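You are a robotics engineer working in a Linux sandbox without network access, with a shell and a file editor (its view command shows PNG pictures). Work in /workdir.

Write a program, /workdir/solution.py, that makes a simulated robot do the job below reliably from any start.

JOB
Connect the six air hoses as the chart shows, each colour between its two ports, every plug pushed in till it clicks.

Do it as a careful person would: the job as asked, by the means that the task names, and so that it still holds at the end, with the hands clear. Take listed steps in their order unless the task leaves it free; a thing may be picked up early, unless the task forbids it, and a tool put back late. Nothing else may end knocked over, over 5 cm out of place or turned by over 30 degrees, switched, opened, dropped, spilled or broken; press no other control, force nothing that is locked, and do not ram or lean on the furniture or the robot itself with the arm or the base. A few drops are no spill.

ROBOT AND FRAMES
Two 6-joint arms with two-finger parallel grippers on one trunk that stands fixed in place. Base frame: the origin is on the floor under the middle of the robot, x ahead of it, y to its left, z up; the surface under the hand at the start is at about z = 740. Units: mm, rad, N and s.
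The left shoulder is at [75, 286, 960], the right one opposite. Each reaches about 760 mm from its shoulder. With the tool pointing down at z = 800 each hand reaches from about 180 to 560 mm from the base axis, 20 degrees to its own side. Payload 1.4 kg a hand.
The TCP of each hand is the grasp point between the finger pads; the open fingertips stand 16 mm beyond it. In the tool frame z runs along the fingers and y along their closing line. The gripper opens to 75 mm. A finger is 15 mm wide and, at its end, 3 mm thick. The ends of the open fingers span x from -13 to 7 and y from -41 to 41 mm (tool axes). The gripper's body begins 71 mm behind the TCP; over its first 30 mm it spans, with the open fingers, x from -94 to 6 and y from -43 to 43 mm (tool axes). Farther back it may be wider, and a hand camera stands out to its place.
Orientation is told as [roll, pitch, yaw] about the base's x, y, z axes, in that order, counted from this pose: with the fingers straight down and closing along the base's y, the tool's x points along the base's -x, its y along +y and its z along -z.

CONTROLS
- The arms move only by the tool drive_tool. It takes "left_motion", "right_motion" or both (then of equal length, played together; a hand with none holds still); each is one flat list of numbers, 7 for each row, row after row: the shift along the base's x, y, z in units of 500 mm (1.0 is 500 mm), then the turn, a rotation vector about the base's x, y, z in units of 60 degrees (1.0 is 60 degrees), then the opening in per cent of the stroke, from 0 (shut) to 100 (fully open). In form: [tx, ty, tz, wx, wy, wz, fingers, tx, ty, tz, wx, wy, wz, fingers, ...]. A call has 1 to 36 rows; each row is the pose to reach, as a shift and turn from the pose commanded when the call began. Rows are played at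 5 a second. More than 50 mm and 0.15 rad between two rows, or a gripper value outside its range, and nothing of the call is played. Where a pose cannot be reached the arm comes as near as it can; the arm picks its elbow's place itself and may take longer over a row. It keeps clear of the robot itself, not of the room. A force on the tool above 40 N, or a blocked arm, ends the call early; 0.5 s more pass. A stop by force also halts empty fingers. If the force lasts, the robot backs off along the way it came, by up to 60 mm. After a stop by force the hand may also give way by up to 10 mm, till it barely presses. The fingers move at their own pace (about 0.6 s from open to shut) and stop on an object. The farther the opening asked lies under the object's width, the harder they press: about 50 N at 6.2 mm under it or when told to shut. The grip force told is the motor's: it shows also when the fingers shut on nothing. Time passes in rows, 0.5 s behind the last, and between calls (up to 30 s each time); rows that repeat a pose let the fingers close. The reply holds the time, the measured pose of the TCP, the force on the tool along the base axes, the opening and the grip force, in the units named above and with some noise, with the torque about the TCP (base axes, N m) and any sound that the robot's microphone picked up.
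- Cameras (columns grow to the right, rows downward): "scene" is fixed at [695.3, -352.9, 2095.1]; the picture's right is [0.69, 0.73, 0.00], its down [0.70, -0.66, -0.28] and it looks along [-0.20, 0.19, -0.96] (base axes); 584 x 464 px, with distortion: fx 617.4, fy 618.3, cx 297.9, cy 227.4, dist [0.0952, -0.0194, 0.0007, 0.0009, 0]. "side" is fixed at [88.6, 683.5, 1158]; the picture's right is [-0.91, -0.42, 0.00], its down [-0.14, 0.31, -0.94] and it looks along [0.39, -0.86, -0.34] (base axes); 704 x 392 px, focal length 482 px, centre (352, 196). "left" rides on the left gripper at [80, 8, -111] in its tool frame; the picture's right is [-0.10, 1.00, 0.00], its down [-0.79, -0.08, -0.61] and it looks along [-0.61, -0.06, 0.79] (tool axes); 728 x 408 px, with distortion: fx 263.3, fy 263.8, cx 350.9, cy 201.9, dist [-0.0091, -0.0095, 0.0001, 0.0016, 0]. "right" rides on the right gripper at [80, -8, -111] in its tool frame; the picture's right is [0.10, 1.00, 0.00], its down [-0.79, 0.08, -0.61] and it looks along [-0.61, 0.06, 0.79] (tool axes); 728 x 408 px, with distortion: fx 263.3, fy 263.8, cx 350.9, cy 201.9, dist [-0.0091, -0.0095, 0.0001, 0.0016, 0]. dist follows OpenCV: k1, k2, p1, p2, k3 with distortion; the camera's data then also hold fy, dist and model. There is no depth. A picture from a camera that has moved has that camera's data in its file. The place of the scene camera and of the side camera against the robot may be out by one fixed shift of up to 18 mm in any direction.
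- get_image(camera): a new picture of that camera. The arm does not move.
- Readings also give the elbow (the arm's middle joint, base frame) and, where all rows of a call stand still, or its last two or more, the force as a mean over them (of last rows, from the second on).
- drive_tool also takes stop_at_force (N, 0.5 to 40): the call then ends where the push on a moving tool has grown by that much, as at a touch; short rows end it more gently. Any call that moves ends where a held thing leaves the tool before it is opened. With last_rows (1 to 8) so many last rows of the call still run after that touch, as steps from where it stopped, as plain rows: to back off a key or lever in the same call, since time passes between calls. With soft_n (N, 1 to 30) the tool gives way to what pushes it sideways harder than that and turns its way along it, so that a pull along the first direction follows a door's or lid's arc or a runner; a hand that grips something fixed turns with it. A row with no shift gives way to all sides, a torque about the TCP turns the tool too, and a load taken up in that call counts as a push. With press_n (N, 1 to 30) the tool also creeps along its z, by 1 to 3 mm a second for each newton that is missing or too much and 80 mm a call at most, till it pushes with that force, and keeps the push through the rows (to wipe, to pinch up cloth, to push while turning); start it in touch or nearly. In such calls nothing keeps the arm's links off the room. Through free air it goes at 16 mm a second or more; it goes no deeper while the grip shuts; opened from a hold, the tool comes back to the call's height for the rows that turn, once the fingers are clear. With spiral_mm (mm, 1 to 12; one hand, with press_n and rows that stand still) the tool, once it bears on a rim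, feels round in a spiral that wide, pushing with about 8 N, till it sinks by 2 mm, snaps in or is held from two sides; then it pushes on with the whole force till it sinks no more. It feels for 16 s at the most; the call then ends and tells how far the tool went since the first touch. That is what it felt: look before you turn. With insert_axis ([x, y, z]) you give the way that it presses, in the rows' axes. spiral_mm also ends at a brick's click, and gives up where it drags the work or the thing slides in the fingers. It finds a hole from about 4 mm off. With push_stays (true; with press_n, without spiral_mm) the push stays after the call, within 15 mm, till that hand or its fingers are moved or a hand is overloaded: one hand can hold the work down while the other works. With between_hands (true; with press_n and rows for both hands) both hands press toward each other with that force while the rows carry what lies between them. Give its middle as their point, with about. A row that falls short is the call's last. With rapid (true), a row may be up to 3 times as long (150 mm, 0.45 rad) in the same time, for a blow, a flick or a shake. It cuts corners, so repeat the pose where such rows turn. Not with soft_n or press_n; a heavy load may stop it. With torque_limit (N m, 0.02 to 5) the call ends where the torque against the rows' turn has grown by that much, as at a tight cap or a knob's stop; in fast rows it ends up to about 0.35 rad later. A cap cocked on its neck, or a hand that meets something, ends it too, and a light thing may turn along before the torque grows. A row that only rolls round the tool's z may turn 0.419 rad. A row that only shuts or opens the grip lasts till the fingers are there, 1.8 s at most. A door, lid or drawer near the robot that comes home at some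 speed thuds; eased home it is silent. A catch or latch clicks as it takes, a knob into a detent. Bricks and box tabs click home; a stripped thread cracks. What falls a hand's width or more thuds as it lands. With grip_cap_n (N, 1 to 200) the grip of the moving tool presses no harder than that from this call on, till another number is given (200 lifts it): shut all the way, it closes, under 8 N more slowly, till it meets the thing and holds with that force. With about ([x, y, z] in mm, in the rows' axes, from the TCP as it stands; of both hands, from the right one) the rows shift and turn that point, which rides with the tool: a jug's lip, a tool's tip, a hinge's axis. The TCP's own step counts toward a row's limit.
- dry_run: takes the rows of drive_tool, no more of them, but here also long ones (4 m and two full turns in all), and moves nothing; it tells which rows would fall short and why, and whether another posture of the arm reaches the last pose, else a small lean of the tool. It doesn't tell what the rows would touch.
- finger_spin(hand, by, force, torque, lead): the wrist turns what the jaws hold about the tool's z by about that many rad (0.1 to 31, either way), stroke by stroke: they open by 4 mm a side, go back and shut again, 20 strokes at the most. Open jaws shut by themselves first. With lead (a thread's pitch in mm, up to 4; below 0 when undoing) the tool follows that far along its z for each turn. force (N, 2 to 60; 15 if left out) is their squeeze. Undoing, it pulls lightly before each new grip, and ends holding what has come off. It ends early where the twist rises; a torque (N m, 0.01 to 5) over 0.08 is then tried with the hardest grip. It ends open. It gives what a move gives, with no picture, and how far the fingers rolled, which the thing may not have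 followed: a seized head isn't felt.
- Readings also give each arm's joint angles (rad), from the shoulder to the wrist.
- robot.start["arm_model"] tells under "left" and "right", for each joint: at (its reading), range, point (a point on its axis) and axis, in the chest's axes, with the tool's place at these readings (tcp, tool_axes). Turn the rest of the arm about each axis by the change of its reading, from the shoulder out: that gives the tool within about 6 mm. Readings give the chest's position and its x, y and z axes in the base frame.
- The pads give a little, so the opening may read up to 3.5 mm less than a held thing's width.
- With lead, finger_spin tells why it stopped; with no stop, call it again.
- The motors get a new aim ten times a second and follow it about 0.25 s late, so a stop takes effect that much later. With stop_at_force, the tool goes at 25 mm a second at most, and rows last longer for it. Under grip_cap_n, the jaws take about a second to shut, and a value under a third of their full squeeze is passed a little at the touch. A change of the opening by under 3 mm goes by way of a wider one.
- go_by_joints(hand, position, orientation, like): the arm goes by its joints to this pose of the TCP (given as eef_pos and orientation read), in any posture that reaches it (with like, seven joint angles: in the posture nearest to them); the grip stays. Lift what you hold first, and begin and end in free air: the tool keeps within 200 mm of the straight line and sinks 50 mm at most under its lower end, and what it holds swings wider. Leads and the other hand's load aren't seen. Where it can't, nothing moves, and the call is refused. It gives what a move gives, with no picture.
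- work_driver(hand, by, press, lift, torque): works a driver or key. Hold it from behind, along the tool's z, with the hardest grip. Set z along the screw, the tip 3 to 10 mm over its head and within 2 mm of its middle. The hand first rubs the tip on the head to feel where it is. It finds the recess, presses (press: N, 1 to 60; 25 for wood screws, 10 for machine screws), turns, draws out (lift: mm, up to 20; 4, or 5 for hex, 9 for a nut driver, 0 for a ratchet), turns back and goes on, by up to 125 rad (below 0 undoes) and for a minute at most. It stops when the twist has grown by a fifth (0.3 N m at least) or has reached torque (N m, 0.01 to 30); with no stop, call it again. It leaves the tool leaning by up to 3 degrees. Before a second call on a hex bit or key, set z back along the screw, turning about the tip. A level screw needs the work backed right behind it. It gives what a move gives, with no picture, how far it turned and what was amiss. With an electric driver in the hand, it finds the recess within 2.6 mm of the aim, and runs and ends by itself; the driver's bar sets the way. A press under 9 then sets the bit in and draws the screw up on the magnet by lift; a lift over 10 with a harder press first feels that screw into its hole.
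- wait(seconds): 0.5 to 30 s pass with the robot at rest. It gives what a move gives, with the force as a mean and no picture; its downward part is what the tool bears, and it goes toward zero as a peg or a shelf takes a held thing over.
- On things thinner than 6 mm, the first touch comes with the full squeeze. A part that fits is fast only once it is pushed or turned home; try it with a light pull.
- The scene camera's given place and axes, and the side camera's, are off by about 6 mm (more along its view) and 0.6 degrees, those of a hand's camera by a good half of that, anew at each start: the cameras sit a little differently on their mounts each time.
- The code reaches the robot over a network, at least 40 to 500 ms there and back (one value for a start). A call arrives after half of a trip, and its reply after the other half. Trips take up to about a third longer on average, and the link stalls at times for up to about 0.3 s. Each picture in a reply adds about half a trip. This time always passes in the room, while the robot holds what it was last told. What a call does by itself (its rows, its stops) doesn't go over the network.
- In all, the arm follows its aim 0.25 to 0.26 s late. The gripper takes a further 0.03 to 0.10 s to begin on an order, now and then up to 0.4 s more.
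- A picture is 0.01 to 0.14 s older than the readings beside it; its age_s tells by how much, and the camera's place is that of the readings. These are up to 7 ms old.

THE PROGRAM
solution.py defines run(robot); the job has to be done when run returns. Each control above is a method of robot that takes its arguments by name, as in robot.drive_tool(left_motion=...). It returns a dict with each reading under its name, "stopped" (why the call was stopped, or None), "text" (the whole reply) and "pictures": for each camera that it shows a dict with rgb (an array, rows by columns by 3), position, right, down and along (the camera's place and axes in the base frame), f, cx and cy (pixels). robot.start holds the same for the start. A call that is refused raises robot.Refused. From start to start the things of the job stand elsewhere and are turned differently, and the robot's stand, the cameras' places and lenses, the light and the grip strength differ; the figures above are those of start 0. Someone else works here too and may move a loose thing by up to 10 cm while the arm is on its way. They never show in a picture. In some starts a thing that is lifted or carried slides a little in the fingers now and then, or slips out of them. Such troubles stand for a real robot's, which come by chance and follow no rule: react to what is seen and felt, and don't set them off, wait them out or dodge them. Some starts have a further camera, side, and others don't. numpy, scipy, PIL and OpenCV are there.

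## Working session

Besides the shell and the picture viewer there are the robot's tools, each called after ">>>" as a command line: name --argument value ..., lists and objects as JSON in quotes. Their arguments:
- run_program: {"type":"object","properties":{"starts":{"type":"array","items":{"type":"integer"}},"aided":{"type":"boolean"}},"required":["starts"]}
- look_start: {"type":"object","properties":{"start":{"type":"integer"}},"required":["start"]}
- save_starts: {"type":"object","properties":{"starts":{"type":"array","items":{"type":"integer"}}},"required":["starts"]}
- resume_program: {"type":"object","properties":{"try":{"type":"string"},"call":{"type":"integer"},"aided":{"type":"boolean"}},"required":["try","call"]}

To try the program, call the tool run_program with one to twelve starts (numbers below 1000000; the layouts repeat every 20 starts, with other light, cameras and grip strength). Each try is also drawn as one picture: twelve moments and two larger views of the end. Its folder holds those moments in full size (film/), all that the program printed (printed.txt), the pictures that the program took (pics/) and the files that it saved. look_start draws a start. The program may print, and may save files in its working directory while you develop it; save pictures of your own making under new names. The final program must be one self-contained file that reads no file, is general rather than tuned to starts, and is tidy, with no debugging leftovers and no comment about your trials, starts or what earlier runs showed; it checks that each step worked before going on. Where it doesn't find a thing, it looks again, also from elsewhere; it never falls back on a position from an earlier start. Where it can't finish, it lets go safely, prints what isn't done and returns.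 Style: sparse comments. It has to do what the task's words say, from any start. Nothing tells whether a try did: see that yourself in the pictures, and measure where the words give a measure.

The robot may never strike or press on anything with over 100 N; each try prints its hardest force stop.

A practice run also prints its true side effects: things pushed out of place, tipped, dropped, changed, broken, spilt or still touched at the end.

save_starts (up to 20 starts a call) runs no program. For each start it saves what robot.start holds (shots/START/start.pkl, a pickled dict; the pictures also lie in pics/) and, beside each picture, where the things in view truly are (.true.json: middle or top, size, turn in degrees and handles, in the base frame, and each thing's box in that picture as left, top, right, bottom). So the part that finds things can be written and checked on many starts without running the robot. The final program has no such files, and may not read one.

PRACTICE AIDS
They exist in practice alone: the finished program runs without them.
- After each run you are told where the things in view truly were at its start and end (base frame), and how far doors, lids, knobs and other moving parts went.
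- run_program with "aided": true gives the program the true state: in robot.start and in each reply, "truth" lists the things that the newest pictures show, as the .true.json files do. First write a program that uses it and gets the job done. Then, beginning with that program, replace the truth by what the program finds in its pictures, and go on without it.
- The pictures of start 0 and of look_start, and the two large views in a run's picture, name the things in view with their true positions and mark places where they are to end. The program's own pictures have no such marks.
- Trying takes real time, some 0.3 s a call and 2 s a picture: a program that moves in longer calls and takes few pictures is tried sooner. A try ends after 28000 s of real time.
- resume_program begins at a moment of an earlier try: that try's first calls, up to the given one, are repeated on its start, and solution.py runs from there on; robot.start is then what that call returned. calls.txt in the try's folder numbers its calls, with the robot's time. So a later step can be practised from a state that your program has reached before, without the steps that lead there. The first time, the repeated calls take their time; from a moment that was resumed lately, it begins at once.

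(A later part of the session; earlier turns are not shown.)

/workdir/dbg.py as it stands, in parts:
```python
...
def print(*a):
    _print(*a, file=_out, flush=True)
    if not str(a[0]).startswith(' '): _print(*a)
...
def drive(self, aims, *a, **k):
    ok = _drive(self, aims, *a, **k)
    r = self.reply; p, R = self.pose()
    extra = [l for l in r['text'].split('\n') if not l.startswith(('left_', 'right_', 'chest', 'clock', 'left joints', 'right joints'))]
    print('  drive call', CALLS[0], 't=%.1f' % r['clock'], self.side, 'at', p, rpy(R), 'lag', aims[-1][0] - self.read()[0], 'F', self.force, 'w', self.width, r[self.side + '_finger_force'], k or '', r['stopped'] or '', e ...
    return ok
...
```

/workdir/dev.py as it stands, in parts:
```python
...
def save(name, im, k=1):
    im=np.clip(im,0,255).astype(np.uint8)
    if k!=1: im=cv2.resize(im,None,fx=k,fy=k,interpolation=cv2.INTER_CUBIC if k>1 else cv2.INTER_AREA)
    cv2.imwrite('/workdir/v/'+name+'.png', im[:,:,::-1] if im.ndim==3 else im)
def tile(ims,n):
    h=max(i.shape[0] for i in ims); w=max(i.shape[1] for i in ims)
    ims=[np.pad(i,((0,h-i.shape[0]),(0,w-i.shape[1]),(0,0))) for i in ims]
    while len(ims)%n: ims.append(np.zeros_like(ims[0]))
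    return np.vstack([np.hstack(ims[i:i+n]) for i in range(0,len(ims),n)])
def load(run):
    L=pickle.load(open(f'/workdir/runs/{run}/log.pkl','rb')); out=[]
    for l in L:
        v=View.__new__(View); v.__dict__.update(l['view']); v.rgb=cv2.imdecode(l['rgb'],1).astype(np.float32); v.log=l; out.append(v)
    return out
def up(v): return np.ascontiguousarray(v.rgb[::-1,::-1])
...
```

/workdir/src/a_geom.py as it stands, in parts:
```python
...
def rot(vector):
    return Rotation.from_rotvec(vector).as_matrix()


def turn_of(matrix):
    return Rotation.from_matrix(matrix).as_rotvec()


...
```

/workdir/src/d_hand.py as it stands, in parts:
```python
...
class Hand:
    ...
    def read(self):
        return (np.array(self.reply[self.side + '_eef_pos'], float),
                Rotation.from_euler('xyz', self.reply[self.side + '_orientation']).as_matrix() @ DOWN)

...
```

```bash
cd /workdir; sed -n 7,75p runs/004_start4/debug.txt | sed -e 's/ slack.*//' -e 's/drive call//' -e 's/left//' | cut -c1-330;  python3 -c "
exec(open('dev.py').read())
V=load('004_start4')
save('a',tile([cv2.resize(up(V[i])[110:330,230:530],None,fx=2,fy=2,interpolation=cv2.INTER_CUBIC) for i in (5,6,7,8,10,11,12,13,16,18,21,22)],3))"
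```

```text
   7 t=12.2  at [-109.9  399.1  127.9] [ -1.  -14.9  -9.4] lag [-0.3 -2.4  1.2] F [ 2.7 -0.2  0.6] w 35.0 0.1 {'opening': 35, 'hold': 2}  
  look 2 call 8  marks 22 tcp [-111.   399.7  128.3] [ -0.9 -15.1  -9.5]
 fingers True [  81.8    6.9 -111.9]
   9 t=14.4  at [-209.1  263.5  169.5] [ 0.7  0.7 -0.3] lag [-0.8 -1.2  1.6] F [ 0.4  0.5 -0.6] w 0.0 44.0 {'opening': 0}  
  look 3 call 10  marks 33 tcp [-208.   263.7  171.2] [ 0.6  0.  -0.3]
   11 t=16.8  at [-208.1   63.3  169. ] [ 0.7 -0.1 -0.1] lag [-0.8 -0.9 -0.7] F [-2.1  2.5 -0.6] w 0.0 43.4 {'opening': 0}  
  look 4 call 12  marks 23 tcp [-206.9   62.2  168.8] [ 0.5 -0.4 -0.2]
 plugs [(array([-62.5, 345.4,   6.5,   0.1,  -0.1]), np.float64(0.8036366452773412)), (array([-54.5, 275. ,   7.4,   0.2,  -0.1]), np.float64(0.7764656638105712))]
   13 t=20.6  at [-67.3 272.4  47.1] [ -0.6 -23.7  10.3] lag [-0.7 -0.8 -1.3] F [0.1 0.1 1.5] w 28.0 0.0 {'opening': 28}  
  look 5 call 14  marks 12 tcp [-68.  271.5  45.6] [ -0.7 -23.8  10.3]
 plug [-53.5 275.6   7.2   0.1  -0.1] 0.7605322907368343
   15 t=21.9  at [-63.8 275.4  29. ] [  0.  -24.1   7.3] lag [ 0.5 -1.1  0.8] F [-0.8 -0.1  2.2] w 28.0 0.1   
   16 t=23.0  at [-63.1 275.1  16.7] [  0.  -24.1   7.3] lag [-0.2 -0.7 -0.9] F [-3.8  0.   8.9] w 28.0 0.0 {'step': 8}  
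  look 6 call 17  marks 9 tcp [-62.3 274.8  16.5] [ -0.1 -24.4   7.3]
   18 t=24.9  at [-61.8 273.1  16.8] [ -0.5 -24.6   7.4] lag [-1.3  1.  -0.8] F [-3.2 -0.1  7.7] w 12.3 56.8 {'opening': 0, 'hold': 2}  
  look 7 call 19  marks 9 tcp [-60.8 272.8  16.2] [ -0.6 -24.7   7.4]
 nose [-26.7   0.   24.5]
   20 t=27.7  at [-46.7  94.7  54.4] [  0.  -23.9   0.1] lag [ 0.9 -2.4 -1. ] F [-2.8  2.7  0.3] w 12.3 57.0   
  look 8 call 21  marks 30 tcp [-46.5  94.7  54.1] [  0.  -23.7   0.3]
   22 t=29.2  at [-40.9  92.1  53.8] [  0.  -23.9   0. ] lag [ 1.4 -2.1  1. ] F [-2.1  1.7 -0.9] w 12.3 57.3   
  look 9 call 23  marks 30 tcp [-40.3  91.6  53.9] [  0. -24.   0.]
   24 t=30.5  at [-39.8  91.3  54.7] [ -0. -24.  -0.] lag [ 0.4 -1.3  0.2] F [-2.9  0.9 -0.3] w 12.3 57.3   
  look 10 call 25  marks 30 tcp [-39.5  91.1  54.5] [ -0.1 -24.1   0. ]
 nose at [-5.1 91.1 43.1]
   27 t=32.3  at [-34.7  89.9  55.2] [ -0.2 -24.3   0.3] lag [ 0.1 -0.  -0.4] F [-2.6  2.1  0.1] w 12.3 57.0 {'step': 2.5}  
 nose at [-0.3 90.  43.8]
   28 t=33.4  at [-32.4  90.1  55. ] [ -0.2 -23.7   0.1] lag [ 2.8 -0.2 -0.2] F [-5.2  3.  -0.4] w 12.3 57.3 {'step': 2.5}  
 nose at [ 2.  90.  43.3]
   29 t=34.5  at [-30.6  90.4  55.1] [  0.2 -22.9  -0.2] lag [ 6.1 -0.6 -0.3] F [-5.4  2.5  2.3] w 12.3 57.5 {'step': 2.5}  
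 nose at [ 3.5 90.4 42.9]
   30 t=35.6  at [-29.1  90.9  55.2] [  0.4 -22.1  -0.5] lag [ 9.6 -1.1 -0.4] F [-6.9  0.9  4.1] w 12.3 56.9 {'step': 2.5}  
 nose at [ 4.9 90.8 42.5]
   31 t=36.7  at [-27.1  91.1  55.5] [  0.7 -21.4  -0.6] lag [12.6 -1.4 -0.7] F [-8.7  1.7  5. ] w 12.3 56.8 {'step': 2.5}  
 nose at [ 6.8 91.1 42.4]
   32 t=37.8  at [-26.3  91.9  55.5] [  0.5 -20.4  -0.8] lag [16.9 -2.2 -0.7] F [-9.4  1.5  6.8] w 12.3 56.8 {'step': 2.5}  
 nose at [ 7.3 91.7 41.9]
  look 11 call 33  marks 27 tcp [-27.2  90.3  56.5] [  0.4 -20.3  -0.9]
 nose at [ 6.3 89.9 42.8]
   35 t=39.4  at [-28.3  89.8  56.7] [  0.2 -20.9  -1. ] lag [-5.5  0.8 -0.1] F [-2.4 -1.3  8.7] w 12.3 57.3   
 nose at [ 5.4 89.3 43.3]
   36 t=40.3  at [-28.   90.1  56.4] [  0.4 -20.6  -1. ] lag [-1.8  0.5  0.2] F [-9.5  2.3  7.2] w 12.3 56.8   
   37 t=41.6  at [-23.7  89.2  54.8] [ -0.1 -21.3  -0.8] lag [-6.2  1.4  1.7] F [-6.3  2.5  3.9] w 24.4 0.5 {'opening': 24, 'hold': 1}  
  look 12 call 38  marks 25 tcp [-22.8  89.7  53.9] [ -0.1 -21.4  -0.7]
   39 t=43.1  at [-27.6  88.9 102.7] [  0.  -23.7  -0.3] lag [-16.4   2.1   3. ] F [ 0.9  0.4 -2.7] w 24.4 0.0   
  look 13 call 40  marks 35 tcp [-25.5  91.4 101.3] [  0.1 -23.4  -0. ]
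   41 t=45.8  at [-188.6  254.2  174.9] [-0.5 -3.8  1.4] lag [-20.1   4.1  -0.4] F [ 2.  -1.1  0.3] w 0.0 40.1 {'opening': 0}  
  look 14 call 42  marks 34 tcp [-188.7  253.8  175.4] [-0.5 -4.   1.4]
   43 t=48.0  at [-193.9   60.8  167.2] [ 0.  -3.8  0.8] lag [-15.3   1.4   0.9] F [-1.9  2.5 -0.4] w 0.0 39.3 {'opening': 0}  
  look 15 call 44  marks 27 tcp [-193.9   59.5  167.6] [-0.2 -3.9  0.6]
 plugs [(array([-85.8, 250.3,  11.1,   0.7,  -0.1]), np.float64(0.5683493467976302))]
   45 t=51.5  at [-81.2 237.1  50.6] [ -0.3 -27.6  40.2] lag [-16.    5.3  -0.9] F [-1.7  0.7  1.3] w 28.0 0.0 {'opening': 28}  
  look 16 call 46  marks 8 tcp [-80.4 238.6  50.1] [ -0.2 -27.7  40.2]
 plug [-84.1 251.8  10.6   0.7  -0.2] 0.7090682989469135
   47 t=52.8  at [-77.5 241.4  35.3] [ -0.2 -27.4  42.6] lag [-13.9   3.9  -1. ] F [-1.9  1.2  0.9] w 28.0 0.1   
   48 t=53.9  at [-75.3 241.4  28.2] [ -0.3 -27.9  42.6] lag [-16.    3.8  -8.1] F [-5.4 -2.9 21. ] w 28.0 0.1 {'step': 8}  
  look 17 call 49  marks 8 tcp [-74.  238.2  29.2] [ -0.4 -28.2  42.6]
   50 t=55.7  at [-74.9 239.1  23.7] [ -0.4 -27.9  42.8] lag [-16.1   3.3  -1.9] F [-0.3 -0.3  1.7] w 0.0 43.2 {'opening': 0, 'hold': 2}  
  look 18 call 51  marks 4 tcp [-74.2 239.6  21.1] [ -0.2 -27.9  42.8]
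 nose [-17.2   0.   26.4]
   52 t=58.8  at [-20.6 296.1  59. ] [ -1.6 -26.8   1.6] lag [-16.6   3.    0.7] F [-3.4  0.5  0. ] w 0.0 43.1   
  look 19 call 53  marks 11 tcp [-21.1 296.6  58.7] [ -1.6 -26.3   1.7]
   54 t=60.0  at [-18.5 296.3  59. ] [ -0.9 -26.4   1.1] lag [-13.    3.7   1.6] F [-6.5  1.4  5.1] w 0.0 42.8   
  look 20 call 55  marks 12 tcp [-18.4 296.7  59. ] [ -1.  -26.2   1.2]
   56 t=61.3  at [-19.1 296.5  59.4] [ -0.9 -26.2   1.1] lag [-12.3   3.5   1.2] F [-4.7  0.7  4.2] w 0.0 43.2   
  look 21 call 57  marks 10 tcp [-18.6 296.8  59.1] [ -0.8 -26.3   1. ]
 nose at [  8.5 296.9  43. ]
   59 t=73.6  at [-18.4 304.7  70.8] [ -1.4 -19.7   0. ] lag [-12.8  -4.5  -9.7] F [-10.4  -2.4   3.7] w 0.0 43.6 {'hold': 2, 'press_n': 22, 'spiral_mm': 4, 'insert_axis': [1, 0, 0]}  ['the left tool went since the first touch: [-1.4, 4.6, 10.1]']
  look 22 call 60  marks 13 tcp [-20.7 301.9  69.9] [ -1.5 -19.3  -0.2]
 nose at [  4.2 301.1  50.7]
```

View /workdir/v/a.png

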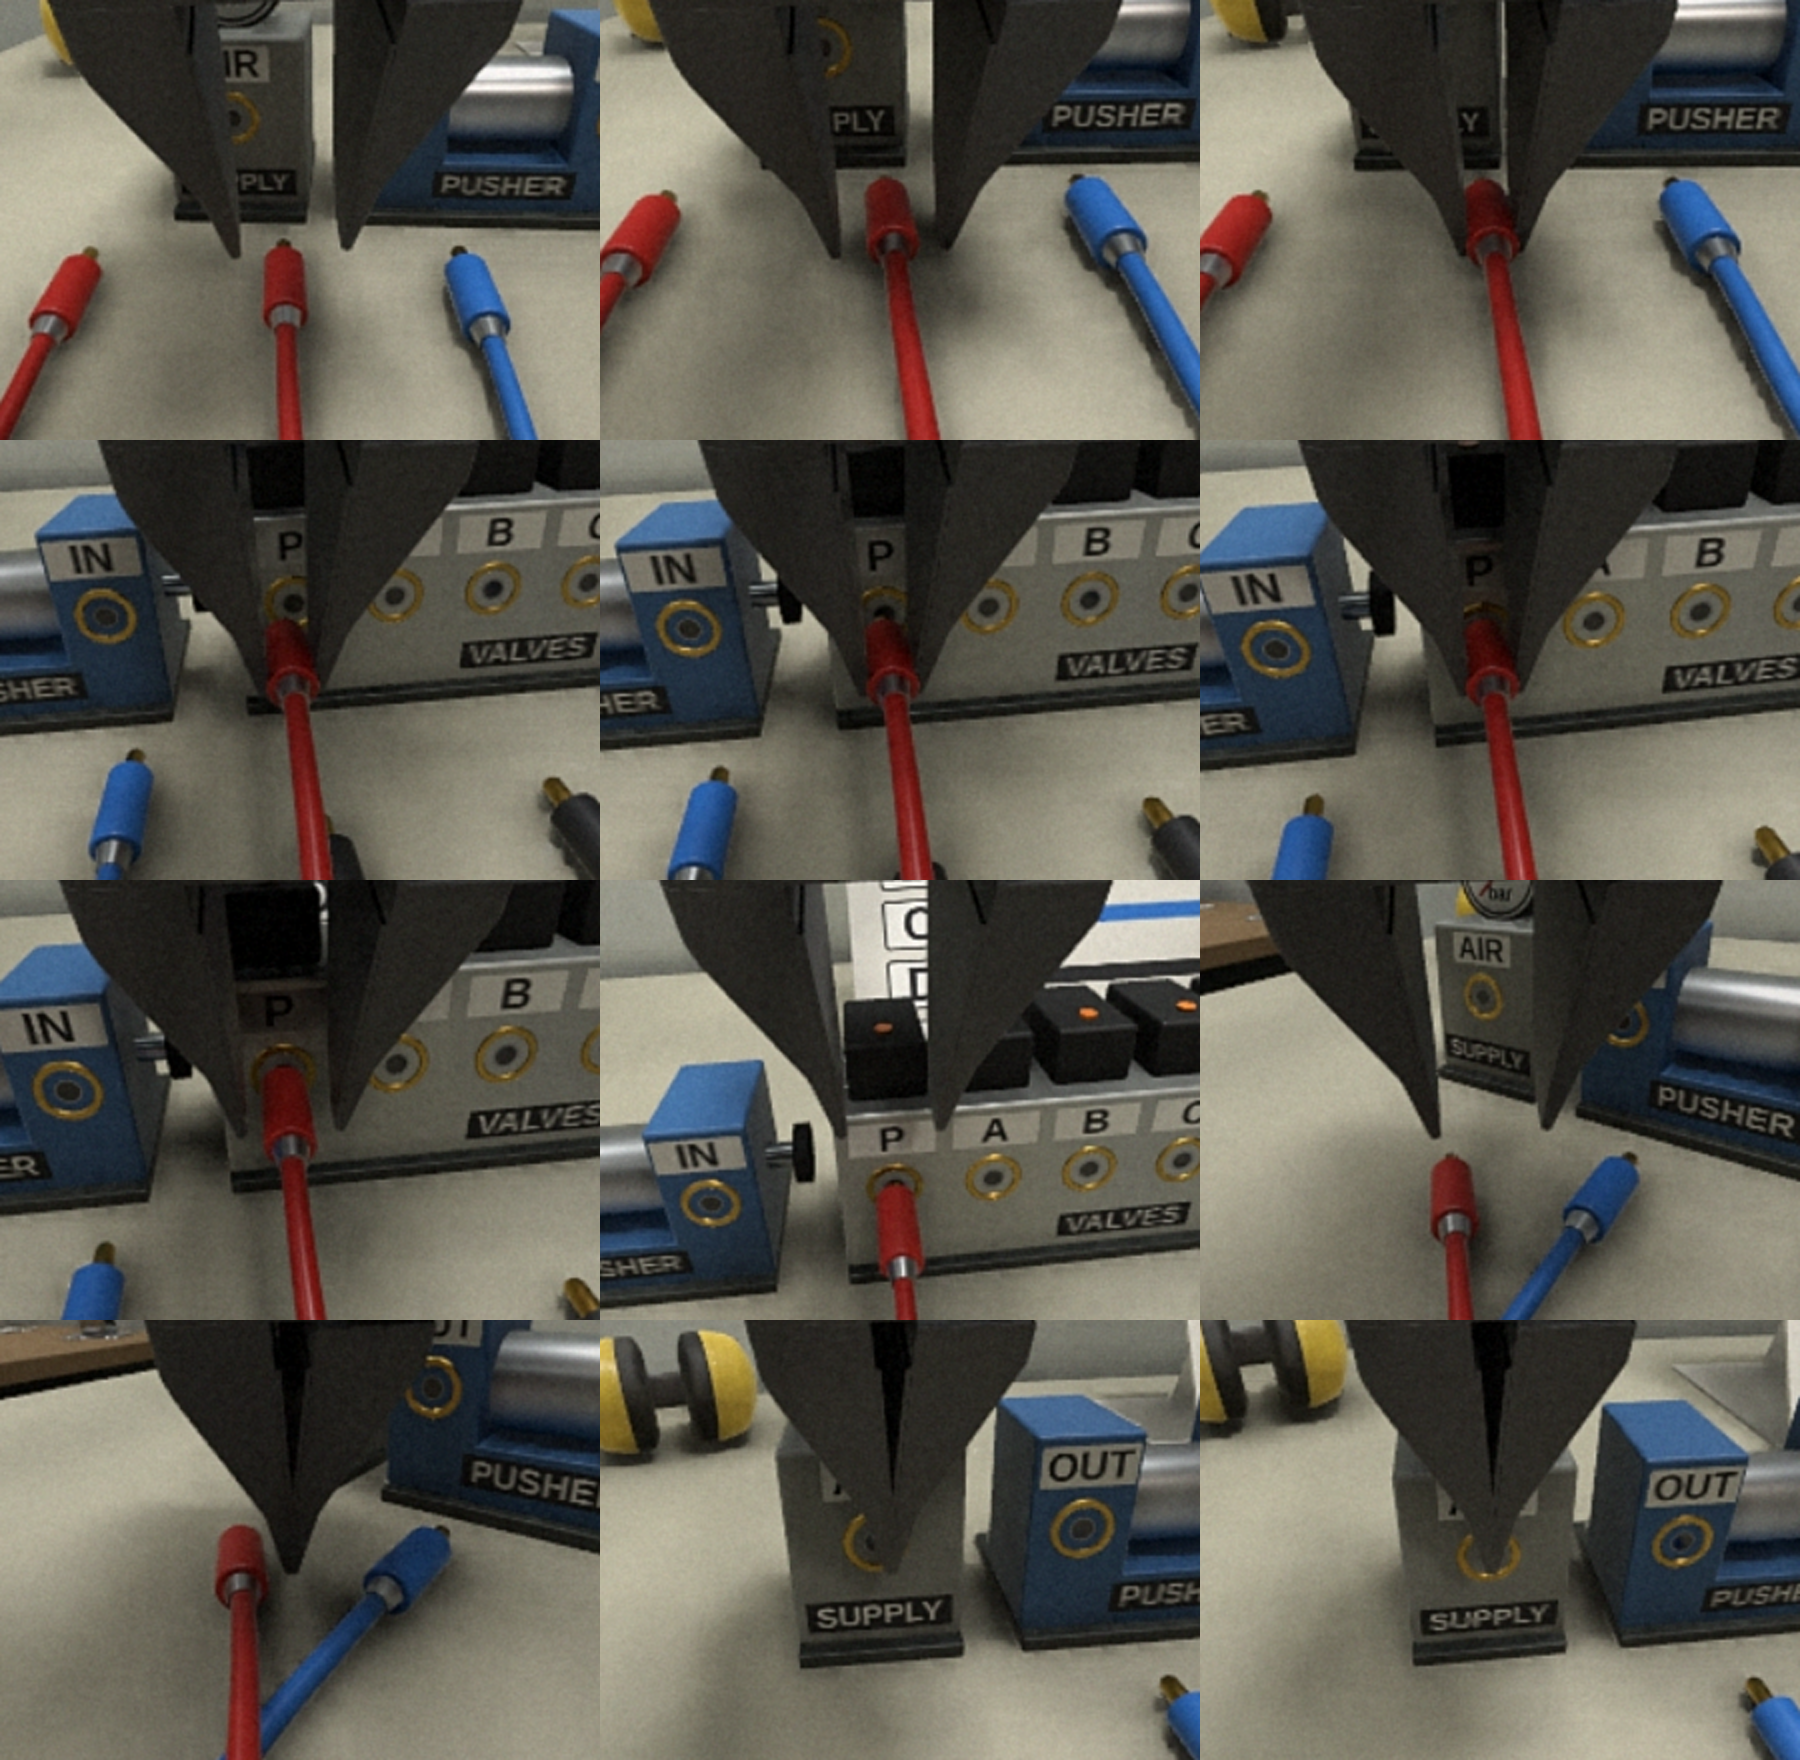

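```bash
cd /workdir; cat > m10.py <<'EOF'
exec(open('dev.py').read())
S=pickle.load(open('shots/4/start.pkl','rb'))
def jac(h,q,pt):
    m=S['arm_model'][h]; R=np.eye(3); t=np.array(S['chest position']); out=[]
    for j in range(7):
        a=np.array(m['axis'][j]); p=np.array(m['point'][j])
        if not a.any(): continue
        a=R@a; p=R@p+t; out.append(np.r_[np.cross(a,pt-p),a]); Q=rot(a*(q[j]-m['at'][j])); R=Q@R; t=Q@(t-p)+p
    return np.array(out).T
V=load('004_start4')
a,b=V[10].log['reply'],V[11].log['reply']
def pose(r): return np.array(r['left_eef_pos']),Rotation.from_euler('xyz',r['left_orientation']).as_matrix()
J=jac('left',b['left_joint angles'],pose(b)[0])
lag=np.r_[[16.9,-2.2,-.7],turn_of(pose(a)[1]@pose(b)[1].T)]
dq=np.linalg.solve(J,lag); W=np.r_[b['left_contact_force'],np.array(b['left_torque'])*1000]
print(dq*57.3, W, J.T@W/1000, -J.T@W/1000/dq); print(J)
print(a['left_contact_force'],a['left_torque'])
EOF
python3 m10.py; grep -n "sound\|click\|stopped" runs/004_start4/debug.txt | cut -c1-420
```

```text
[-0.34  0.59 -0.27 -3.68  1.56 -0.2 ] [  -9.4    1.5    6.8   20.  -210.    70. ] [ 1.77 -1.93  0.93  1.66 -0.42 -0.01] [294.71 187.58 194.4   25.8   15.49  -2.15]
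[[-261.4  -133.51 -282.34 -200.48   90.74   -0.24]
 [-408.6    89.79  189.88  134.82  141.08  -44.54]
 [  -0.   -464.93 -271.22  -39.06   10.52   -0.11]
 [   0.      0.56    0.56    0.56    0.79   -0.37]
 [   0.      0.83    0.83    0.83   -0.53   -0.  ]
 [  -1.      0.     -0.     -0.      0.31    0.93]]
[-2.9, 0.9, -0.3] [0.02, -0.02, 0.01]
104:  drive call 86 t=97.0 left at [-16.8  24.9  88.7] [  1.  -21.4  -3. ] lag [ 17.9  -5.5 -21.9] F [-1.1  0.5  1.3] w 0.0 0.1 {'step': 2.5} stopped in row 2 (left hand): the force on the tool passed its limit at 40 N (the readings are from after the stop); the commanded pose is now the measured one ['stops so far: 1, the hardest at 40 N', 'stopped in row 2 (left hand): the force on the tool passed its limit at 40 N
139:  drive call 111 t=122.9 left at [-26.1 135.3  50. ] [ -4.7 -22.5   0.3] lag [ 7.8 20.5  3.7] F [-0.9 -1.6  0.2] w 4.5 57.0  stopped in row 6 (left hand): the force on the tool passed its limit at 40 N (the readings are from after the stop); the commanded pose is now the measured one ['stops so far: 2, the hardest at 40 N', 'stopped in row 6 (left hand): the force on the tool passed its limit at 40 N (the reading
```

```bash
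cd /workdir && ls && wc -l src/*.py *.py && cat src/a_geom.py src/b_rack.py
```

```text
cam.py
dbg.py
dev.py
exp1.py
exp2.py
lib0.py
m1.py
m10.py
m2.pkl
m2.py
m3.pkl
m3.py
m4.py
m5.py
m6.py
m7.py
m8.py
m9.py
pics
runs
shots
solution.py
src
start0
v
   94 src/a_geom.py
  152 src/b_rack.py
  168 src/c_sight.py
  141 src/d_hand.py
   24 cam.py
   43 dbg.py
   34 dev.py
   31 exp1.py
   66 exp2.py
   33 lib0.py
   35 m1.py
   17 m10.py
   51 m2.py
   18 m3.py
   20 m4.py
   19 m5.py
   26 m6.py
   15 m7.py
   25 m8.py
   12 m9.py
  664 solution.py
 1688 total
"""Connects six air hoses. Places are in the rack frame: the origin is on the table under the
middle of the valve block's face, with x into the face, y to the left and z up (mm)."""
import cv2
import numpy as np
from scipy import ndimage
from scipy.optimize import least_squares
from scipy.spatial.transform import Rotation

PORTS = {'AIR': 300, 'OUT': 235, 'IN': 155, 'P': 90, 'A': 54, 'B': 18, 'C': -18, 'D': -54, 'V': -90,
         'SHUT': -155, 'OPEN': -235, 'FEED': -300}
CHART = [('red', 'P', 'AIR'), ('blue', 'A', 'OUT'), ('black', 'B', 'IN'),
         ('blue', 'C', 'OPEN'), ('black', 'D', 'SHUT'), ('yellow', 'V', 'FEED')]
PORT_Z = 43.5
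DOWN = np.diag([-1., 1., -1.])
EX, EY, EZ = np.eye(3)


def rot(vector):
    return Rotation.from_rotvec(vector).as_matrix()


def turn_of(matrix):
    return Rotation.from_matrix(matrix).as_rotvec()


def unit(vector):
    return vector / np.linalg.norm(vector, axis=-1, keepdims=True)


def skew(v):
    return np.array([[0, -v[2], v[1]], [v[2], 0, -v[0]], [-v[1], v[0], 0]])


def peak(score):
    """Value, column and row of a map's maximum, to a fraction of a cell; None at the rim."""
    _, value, _, (u, v) = cv2.minMaxLoc(score)
    if not (0 < u < score.shape[1] - 1 and 0 < v < score.shape[0] - 1):
        return None
    return value, u + vertex(*score[v, u - 1:u + 2]), v + vertex(*score[v - 1:v + 2, u])


def vertex(a, b, c):
    return float((a - c) / (2 * min(a - 2 * b + c, -1e-9)))


class View:
    """A picture with its camera's place p and axes R (columns: right, down, along)."""

    def __init__(self, picture):
        self.rgb = picture['rgb'].astype(np.float32)
        self.p = np.array(picture['position'], float)
        u, _, vt = np.linalg.svd(np.array([picture[k] for k in ('right', 'down', 'along')], float).T)
        self.R = u @ vt
        self.K = np.array([[picture['f'], 0, picture['cx']], [0, picture.get('fy', picture['f']), picture['cy']],
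                           [0, 0, 1.]])
        self.dist = np.array(picture.get('dist', np.zeros(5)), float)

    def pixels(self, q):
        depth = np.maximum(q[..., 2], 1e-3)
        x, y = q[..., 0] / depth, q[..., 1] / depth
        k1, k2, p1, p2, k3 = self.dist
        r2 = np.minimum(x * x + y * y, 3.2)
        gain = 1 + r2 * (k1 + r2 * (k2 + r2 * k3))
        far = np.where(r2 < 3.2, 1., 0.)
        u = x * gain + far * (2 * p1 * x * y + p2 * (r2 + 2 * x * x))
        v = y * gain + far * (p1 * (r2 + 2 * y * y) + 2 * p2 * x * y)
        return np.stack([self.K[0, 0] * u + self.K[0, 2], self.K[1, 1] * v + self.K[1, 2]], -1)

    def project(self, points):
        return self.pixels((np.asarray(points, float) - self.p) @ self.R)

    def rays(self, uv):
        flat = cv2.undistortPoints(np.asarray(uv, float).reshape(-1, 1, 2), self.K, self.dist).reshape(-1, 2)
        return np.c_[flat, np.ones(len(flat))] @ self.R.T

    def inside(self, uv, margin=0):
        h, w = self.rgb.shape[:2]
        return (uv[..., 0] > margin) & (uv[..., 0] < w - 1 - margin) & (uv[..., 1] > margin) & (uv[..., 1] < h - 1 - margin)

    def sample(self, uv, image=None):
        image = self.rgb if image is None else image
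        grid = np.clip(uv, -50, 2000).astype(np.float32)
        grid = grid.reshape(-1, grid.shape[-2], 2)
        out = cv2.remap(image, grid[..., 0], grid[..., 1], cv2.INTER_LINEAR)
        return out.reshape(uv.shape[:-1] + image.shape[2:])

    def grid(self, corner, across, down, width, height):
        u, v = np.meshgrid(np.arange(width), np.arange(height))
        return self.project(np.asarray(corner, float) + u[..., None] * across + v[..., None] * down)

    def face(self, y, z, half_w, half_h, scale, x=0.):
        """The upright plane at x round (y, z), seen square on, with scale cells to the mm."""
        return self.sample(self.grid([x, y + half_w, z + half_h], -EY / scale, -EZ / scale,
                                     int(2 * half_w * scale) + 1, int(2 * half_h * scale) + 1))


GREY, BLUE, GREEN, YELLOW = (105, 103, 92), (35, 75, 120), (40, 85, 45), (165, 142, 20)
BLOCKS = [('SUPPLY', 300, 50, 47, GREY), ('PUSHER', 195, 112, 53, BLUE), ('VALVES', 0, 220, 53, GREY),
          ('GATE', -195, 112, 34.5, GREEN), ('VACUUM', -300, 50, 47.5, YELLOW)]
LETTERING = {'AIR': (23, 9), 'OUT': (26, 8.6), 'IN': (12.3, 9), 'P': (7.7, 9), 'A': (9.2, 9), 'B': (8.3, 9),
             'C': (9, 9.2), 'D': (8.5, 9), 'V': (9, 9), 'SHUT': (25.5, 7), 'OPEN': (25.7, 7), 'FEED': (25.5, 7.4)}
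LABEL_Z, PLATE_Z = PORT_Z + 21, PORT_Z - 27.2
DOT_X, DOT_Z, FOOT_X = 19.3, 97.3, -5.


def paint_rack():
    """The rack's front at 4 cells to the mm, from y = 340 and z = 90."""
    y, z = np.meshgrid(340 - np.arange(2721) / 4, 90 - np.arange(361) / 4)
    front = np.zeros(y.shape + (3,), np.float32) + 90

    def box(yc, zc, w, h):
        return (abs(y - yc) <= w / 2) & (abs(z - zc) <= h / 2)

    def write(text, yc, zc, w, h, colour):
        ink = np.zeros((140, 110 * len(text)), np.uint8)
        cv2.putText(ink, text, (10, 115), cv2.FONT_HERSHEY_SIMPLEX, 4, 255, 16)
        left, top, cols, rows = cv2.boundingRect(ink)
        area = box(yc, zc, w, h)
        ink = cv2.resize(ink[top:top + rows, left:left + cols], (area.any(0).sum(), area.any(1).sum()),
                         interpolation=cv2.INTER_AREA).reshape(-1, 1) / 255
        front[area] = front[area] * (1 - ink) + ink * colour

    for name, yc, width, plate, colour in BLOCKS:
        front[box(yc, 40, width, 68)] = colour
        front[box(yc, PLATE_Z, plate, 11.5)] = 28
        write(name, yc, PLATE_Z, plate - 5, 7.3, 105)
    for name, yc in PORTS.items():
        front[box(yc, LABEL_Z, 30, 13.2)] = (120, 117, 106) if len(name) == 1 else (135, 132, 120)
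        write(name, yc, LABEL_Z, *LETTERING[name], 25)
        radius = np.hypot(y - yc, z - PORT_Z)
        front[(radius > 7.7) & (radius < 10.5)] = (140, 112, 50)
        front[radius < 4] = 42
    return cv2.GaussianBlur(front, (0, 0), 2.6)


class Rack:
    """Finds where a hand camera stands from the rings, labels, valve dots and feet of the rack."""

    def __init__(self):
        front = paint_rack()
        spots = [(name, y, PORT_Z, 12, 12) for name, y in PORTS.items()]
        spots += [(None, y, LABEL_Z, *((8, 6) if len(name) == 1 else (15, 8))) for name, y in PORTS.items()]
        spots += [(None, y, PLATE_Z, int(plate / 2) + 2, 8) for _, y, _, plate, _ in BLOCKS]
        self.marks = []
        for port, y, z, w, h in spots:
            patch = cv2.getRectSubPix(front, (8 * w + 1, 8 * h + 1), ((340 - y) * 4., (90 - z) * 4.))
            self.marks.append((port, y, z, w, h, {1: patch[::4, ::4].copy(), 2: patch[::2, ::2].copy()}))
        self.filled = set()

    def visible(self):
        return [m for m in self.marks if m[0] not in self.filled]

    def vote(self, view, reach):
        """Shifts and rolls the camera to where most marks match; reach is how far off it may be."""
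        side, up = int(reach) + 8, int(min(reach, 45)) + 8
        scales = np.arange(.84, 1.2, .04) if reach > 60 else np.arange(.96, 1.05, .04) if reach > 15 else [1.]
        rolls = np.arange(-.09, .1, .03) if reach > 60 else [-.03, 0., .03] if reach > 15 else [0.]
        pad_w, pad_h = (110, 55) if reach > 60 else (25, 15) if reach > 15 else (0, 0)
        maps = []
        for _, y, z, w, h, patch in self.visible():
            if abs(y - view.p[1]) < 300 + reach:
                seen = view.face(y, z, w + side + pad_w, h + up + pad_h, 1)
                score = cv2.matchTemplate(seen + np.random.rand(*seen.shape).astype(np.float32), patch[1],
                                          cv2.TM_CCOEFF_NORMED)
                score = np.clip(score - .45, 0, 1)
                maps.append((y - view.p[1], z - PORT_Z, cv2.GaussianBlur(cv2.dilate(score, np.ones((5, 7))), (0, 0), 1.5)))
        best = (0, 0, 0, 1, 0)
        for scale in scales:
            for roll in rolls:
                total = np.zeros((2 * up + 1, 2 * side + 1), np.float32)
                for y, z, score in maps:
                    u = int(np.clip(round(pad_w - (scale - 1) * y + roll * z), 0, 2 * pad_w))
                    v = int(np.clip(round(pad_h - (scale - 1) * z - roll * y), 0, 2 * pad_h))
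                    total += score[v:v + 2 * up + 1, u:u + 2 * side + 1]
                _, value, _, (u, v) = cv2.minMaxLoc(total)
                best = max(best, (value, side - u, up - v, scale, roll))
        value, dy, dz, scale, roll = best
        if value > .5:
            seen = np.array([0, view.p[1] + dy, PORT_Z + dz])
            back = rot(-roll * EX)
            view.p = np.array([0, view.p[1], PORT_Z]) + back @ (view.p - seen) / scale
            view.R = back @ view.R

    def measure(self, view, reach):
        """Marks found within reach of where they should show: points, pixels and weights."""
        found = []
        for port, y, z, w, h, patch in self.visible():
            corners = view.project([[0, y + w, z], [0, y - w, z]])
            if not view.inside(corners, 2).all() or np.linalg.norm(corners[0] - corners[1]) < .9 * w:
                continue
            hit = peak(cv2.matchTemplate(view.face(y, z, w + reach, h + reach, 2), patch[2], cv2.TM_CCOEFF_NORMED))
            if hit and hit[0] > .62:
                weight = (5 if port else 2.5) * min(1, .3 + (hit[0] - .62) * 3.5)
                found.append(([0, y, z], view.project([0, y + reach - hit[1] / 2, z + reach - hit[2] / 2]),
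                              np.eye(2) * weight))
        if reach > 4:
            return found
        orange = cv2.GaussianBlur(view.rgb[..., 0] - 1.3 * view.rgb[..., 1], (0, 0), 1)
        for name, y in PORTS.items():
            uv = view.project([DOT_X, y, DOT_Z])
            if len(name) == 1 and view.inside(uv, 7):
                u, v = np.round(uv).astype(int)
                hit = peak(orange[v - 5:v + 6, u - 5:u + 6].copy())
                if hit and hit[0] > 12:
                    found.append(([DOT_X, y, DOT_Z], [u - 5 + hit[1], v - 5 + hit[2]], np.eye(2) * 2.5))
        for y in (300, 225, 165, 80, 27, -27, -80, -165, -225, -300):
            ends = view.project([[FOOT_X, y + 12, 0], [FOOT_X, y - 12, 0]])
            if not view.inside(ends, 6).all():
                continue
            strip = np.median(view.face(y, 0, 12, 5, 2, FOOT_X).sum(2), 1)
            slope = ndimage.gaussian_filter1d(strip, 1, order=1)
            k = 3 + np.argmax(slope[3:-3])
            if strip[-3] > 1.8 * strip[2:6].min() + 10 and slope[k] >= slope[k - 1:k + 2].max():
                along = unit(ends[0] - ends[1])
                found.append(([FOOT_X, y, 0], view.project([FOOT_X, y, 5 - (k + vertex(*slope[k - 1:k + 2])) / 2]),
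                              np.array([[along[1], -along[0]], [0, 0]]) * 2.5))
        return found

    def locate(self, view, spread, reach):
        """Corrects the view's pose, given its covariance (shift, turn); gives the picture's information."""
        p0, R0 = view.p.copy(), view.R.copy()
        prior = np.linalg.cholesky(np.linalg.inv(spread)).T
        self.vote(view, reach)
        change = np.r_[view.p - p0, turn_of(view.R @ R0.T)]
        for window in (9, 6, 3, 3) if reach > 15 else (5, 3):
            found = self.measure(view, window)
            if len(found) < 2:
                break
            points, seen, weights = (np.array(a, float) for a in zip(*found))

            def misses(d):
                return np.einsum('nij,nj->ni', weights, view.pixels((points - p0 - d[:3]) @ rot(d[3:]) @ R0) - seen)

            for soft in (6, 2):
                gain = 1 / np.sqrt(1 + (misses(change) ** 2).sum(1, keepdims=True) / (soft * window / 2) ** 2)
                change = least_squares(lambda d: np.r_[(misses(d) * gain).ravel(), prior @ d], change, method='lm').x
            good = np.linalg.norm(misses(change), axis=1) < 3.5
            view.p, view.R = p0 + change[:3], rot(change[3:]) @ R0
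        else:
            if good.sum() >= 4 and good.mean() > .5:
                fit = least_squares(lambda d: np.r_[misses(d)[good].ravel(), prior @ d], change, method='lm')
                view.p, view.R = p0 + fit.x[:3], rot(fit.x[3:]) @ R0
                view.marks = points[good], seen[good], weights[good]
                return fit.jac[:-6].T @ fit.jac[:-6]
        view.p, view.R, view.marks = p0, R0, None
        return None
```

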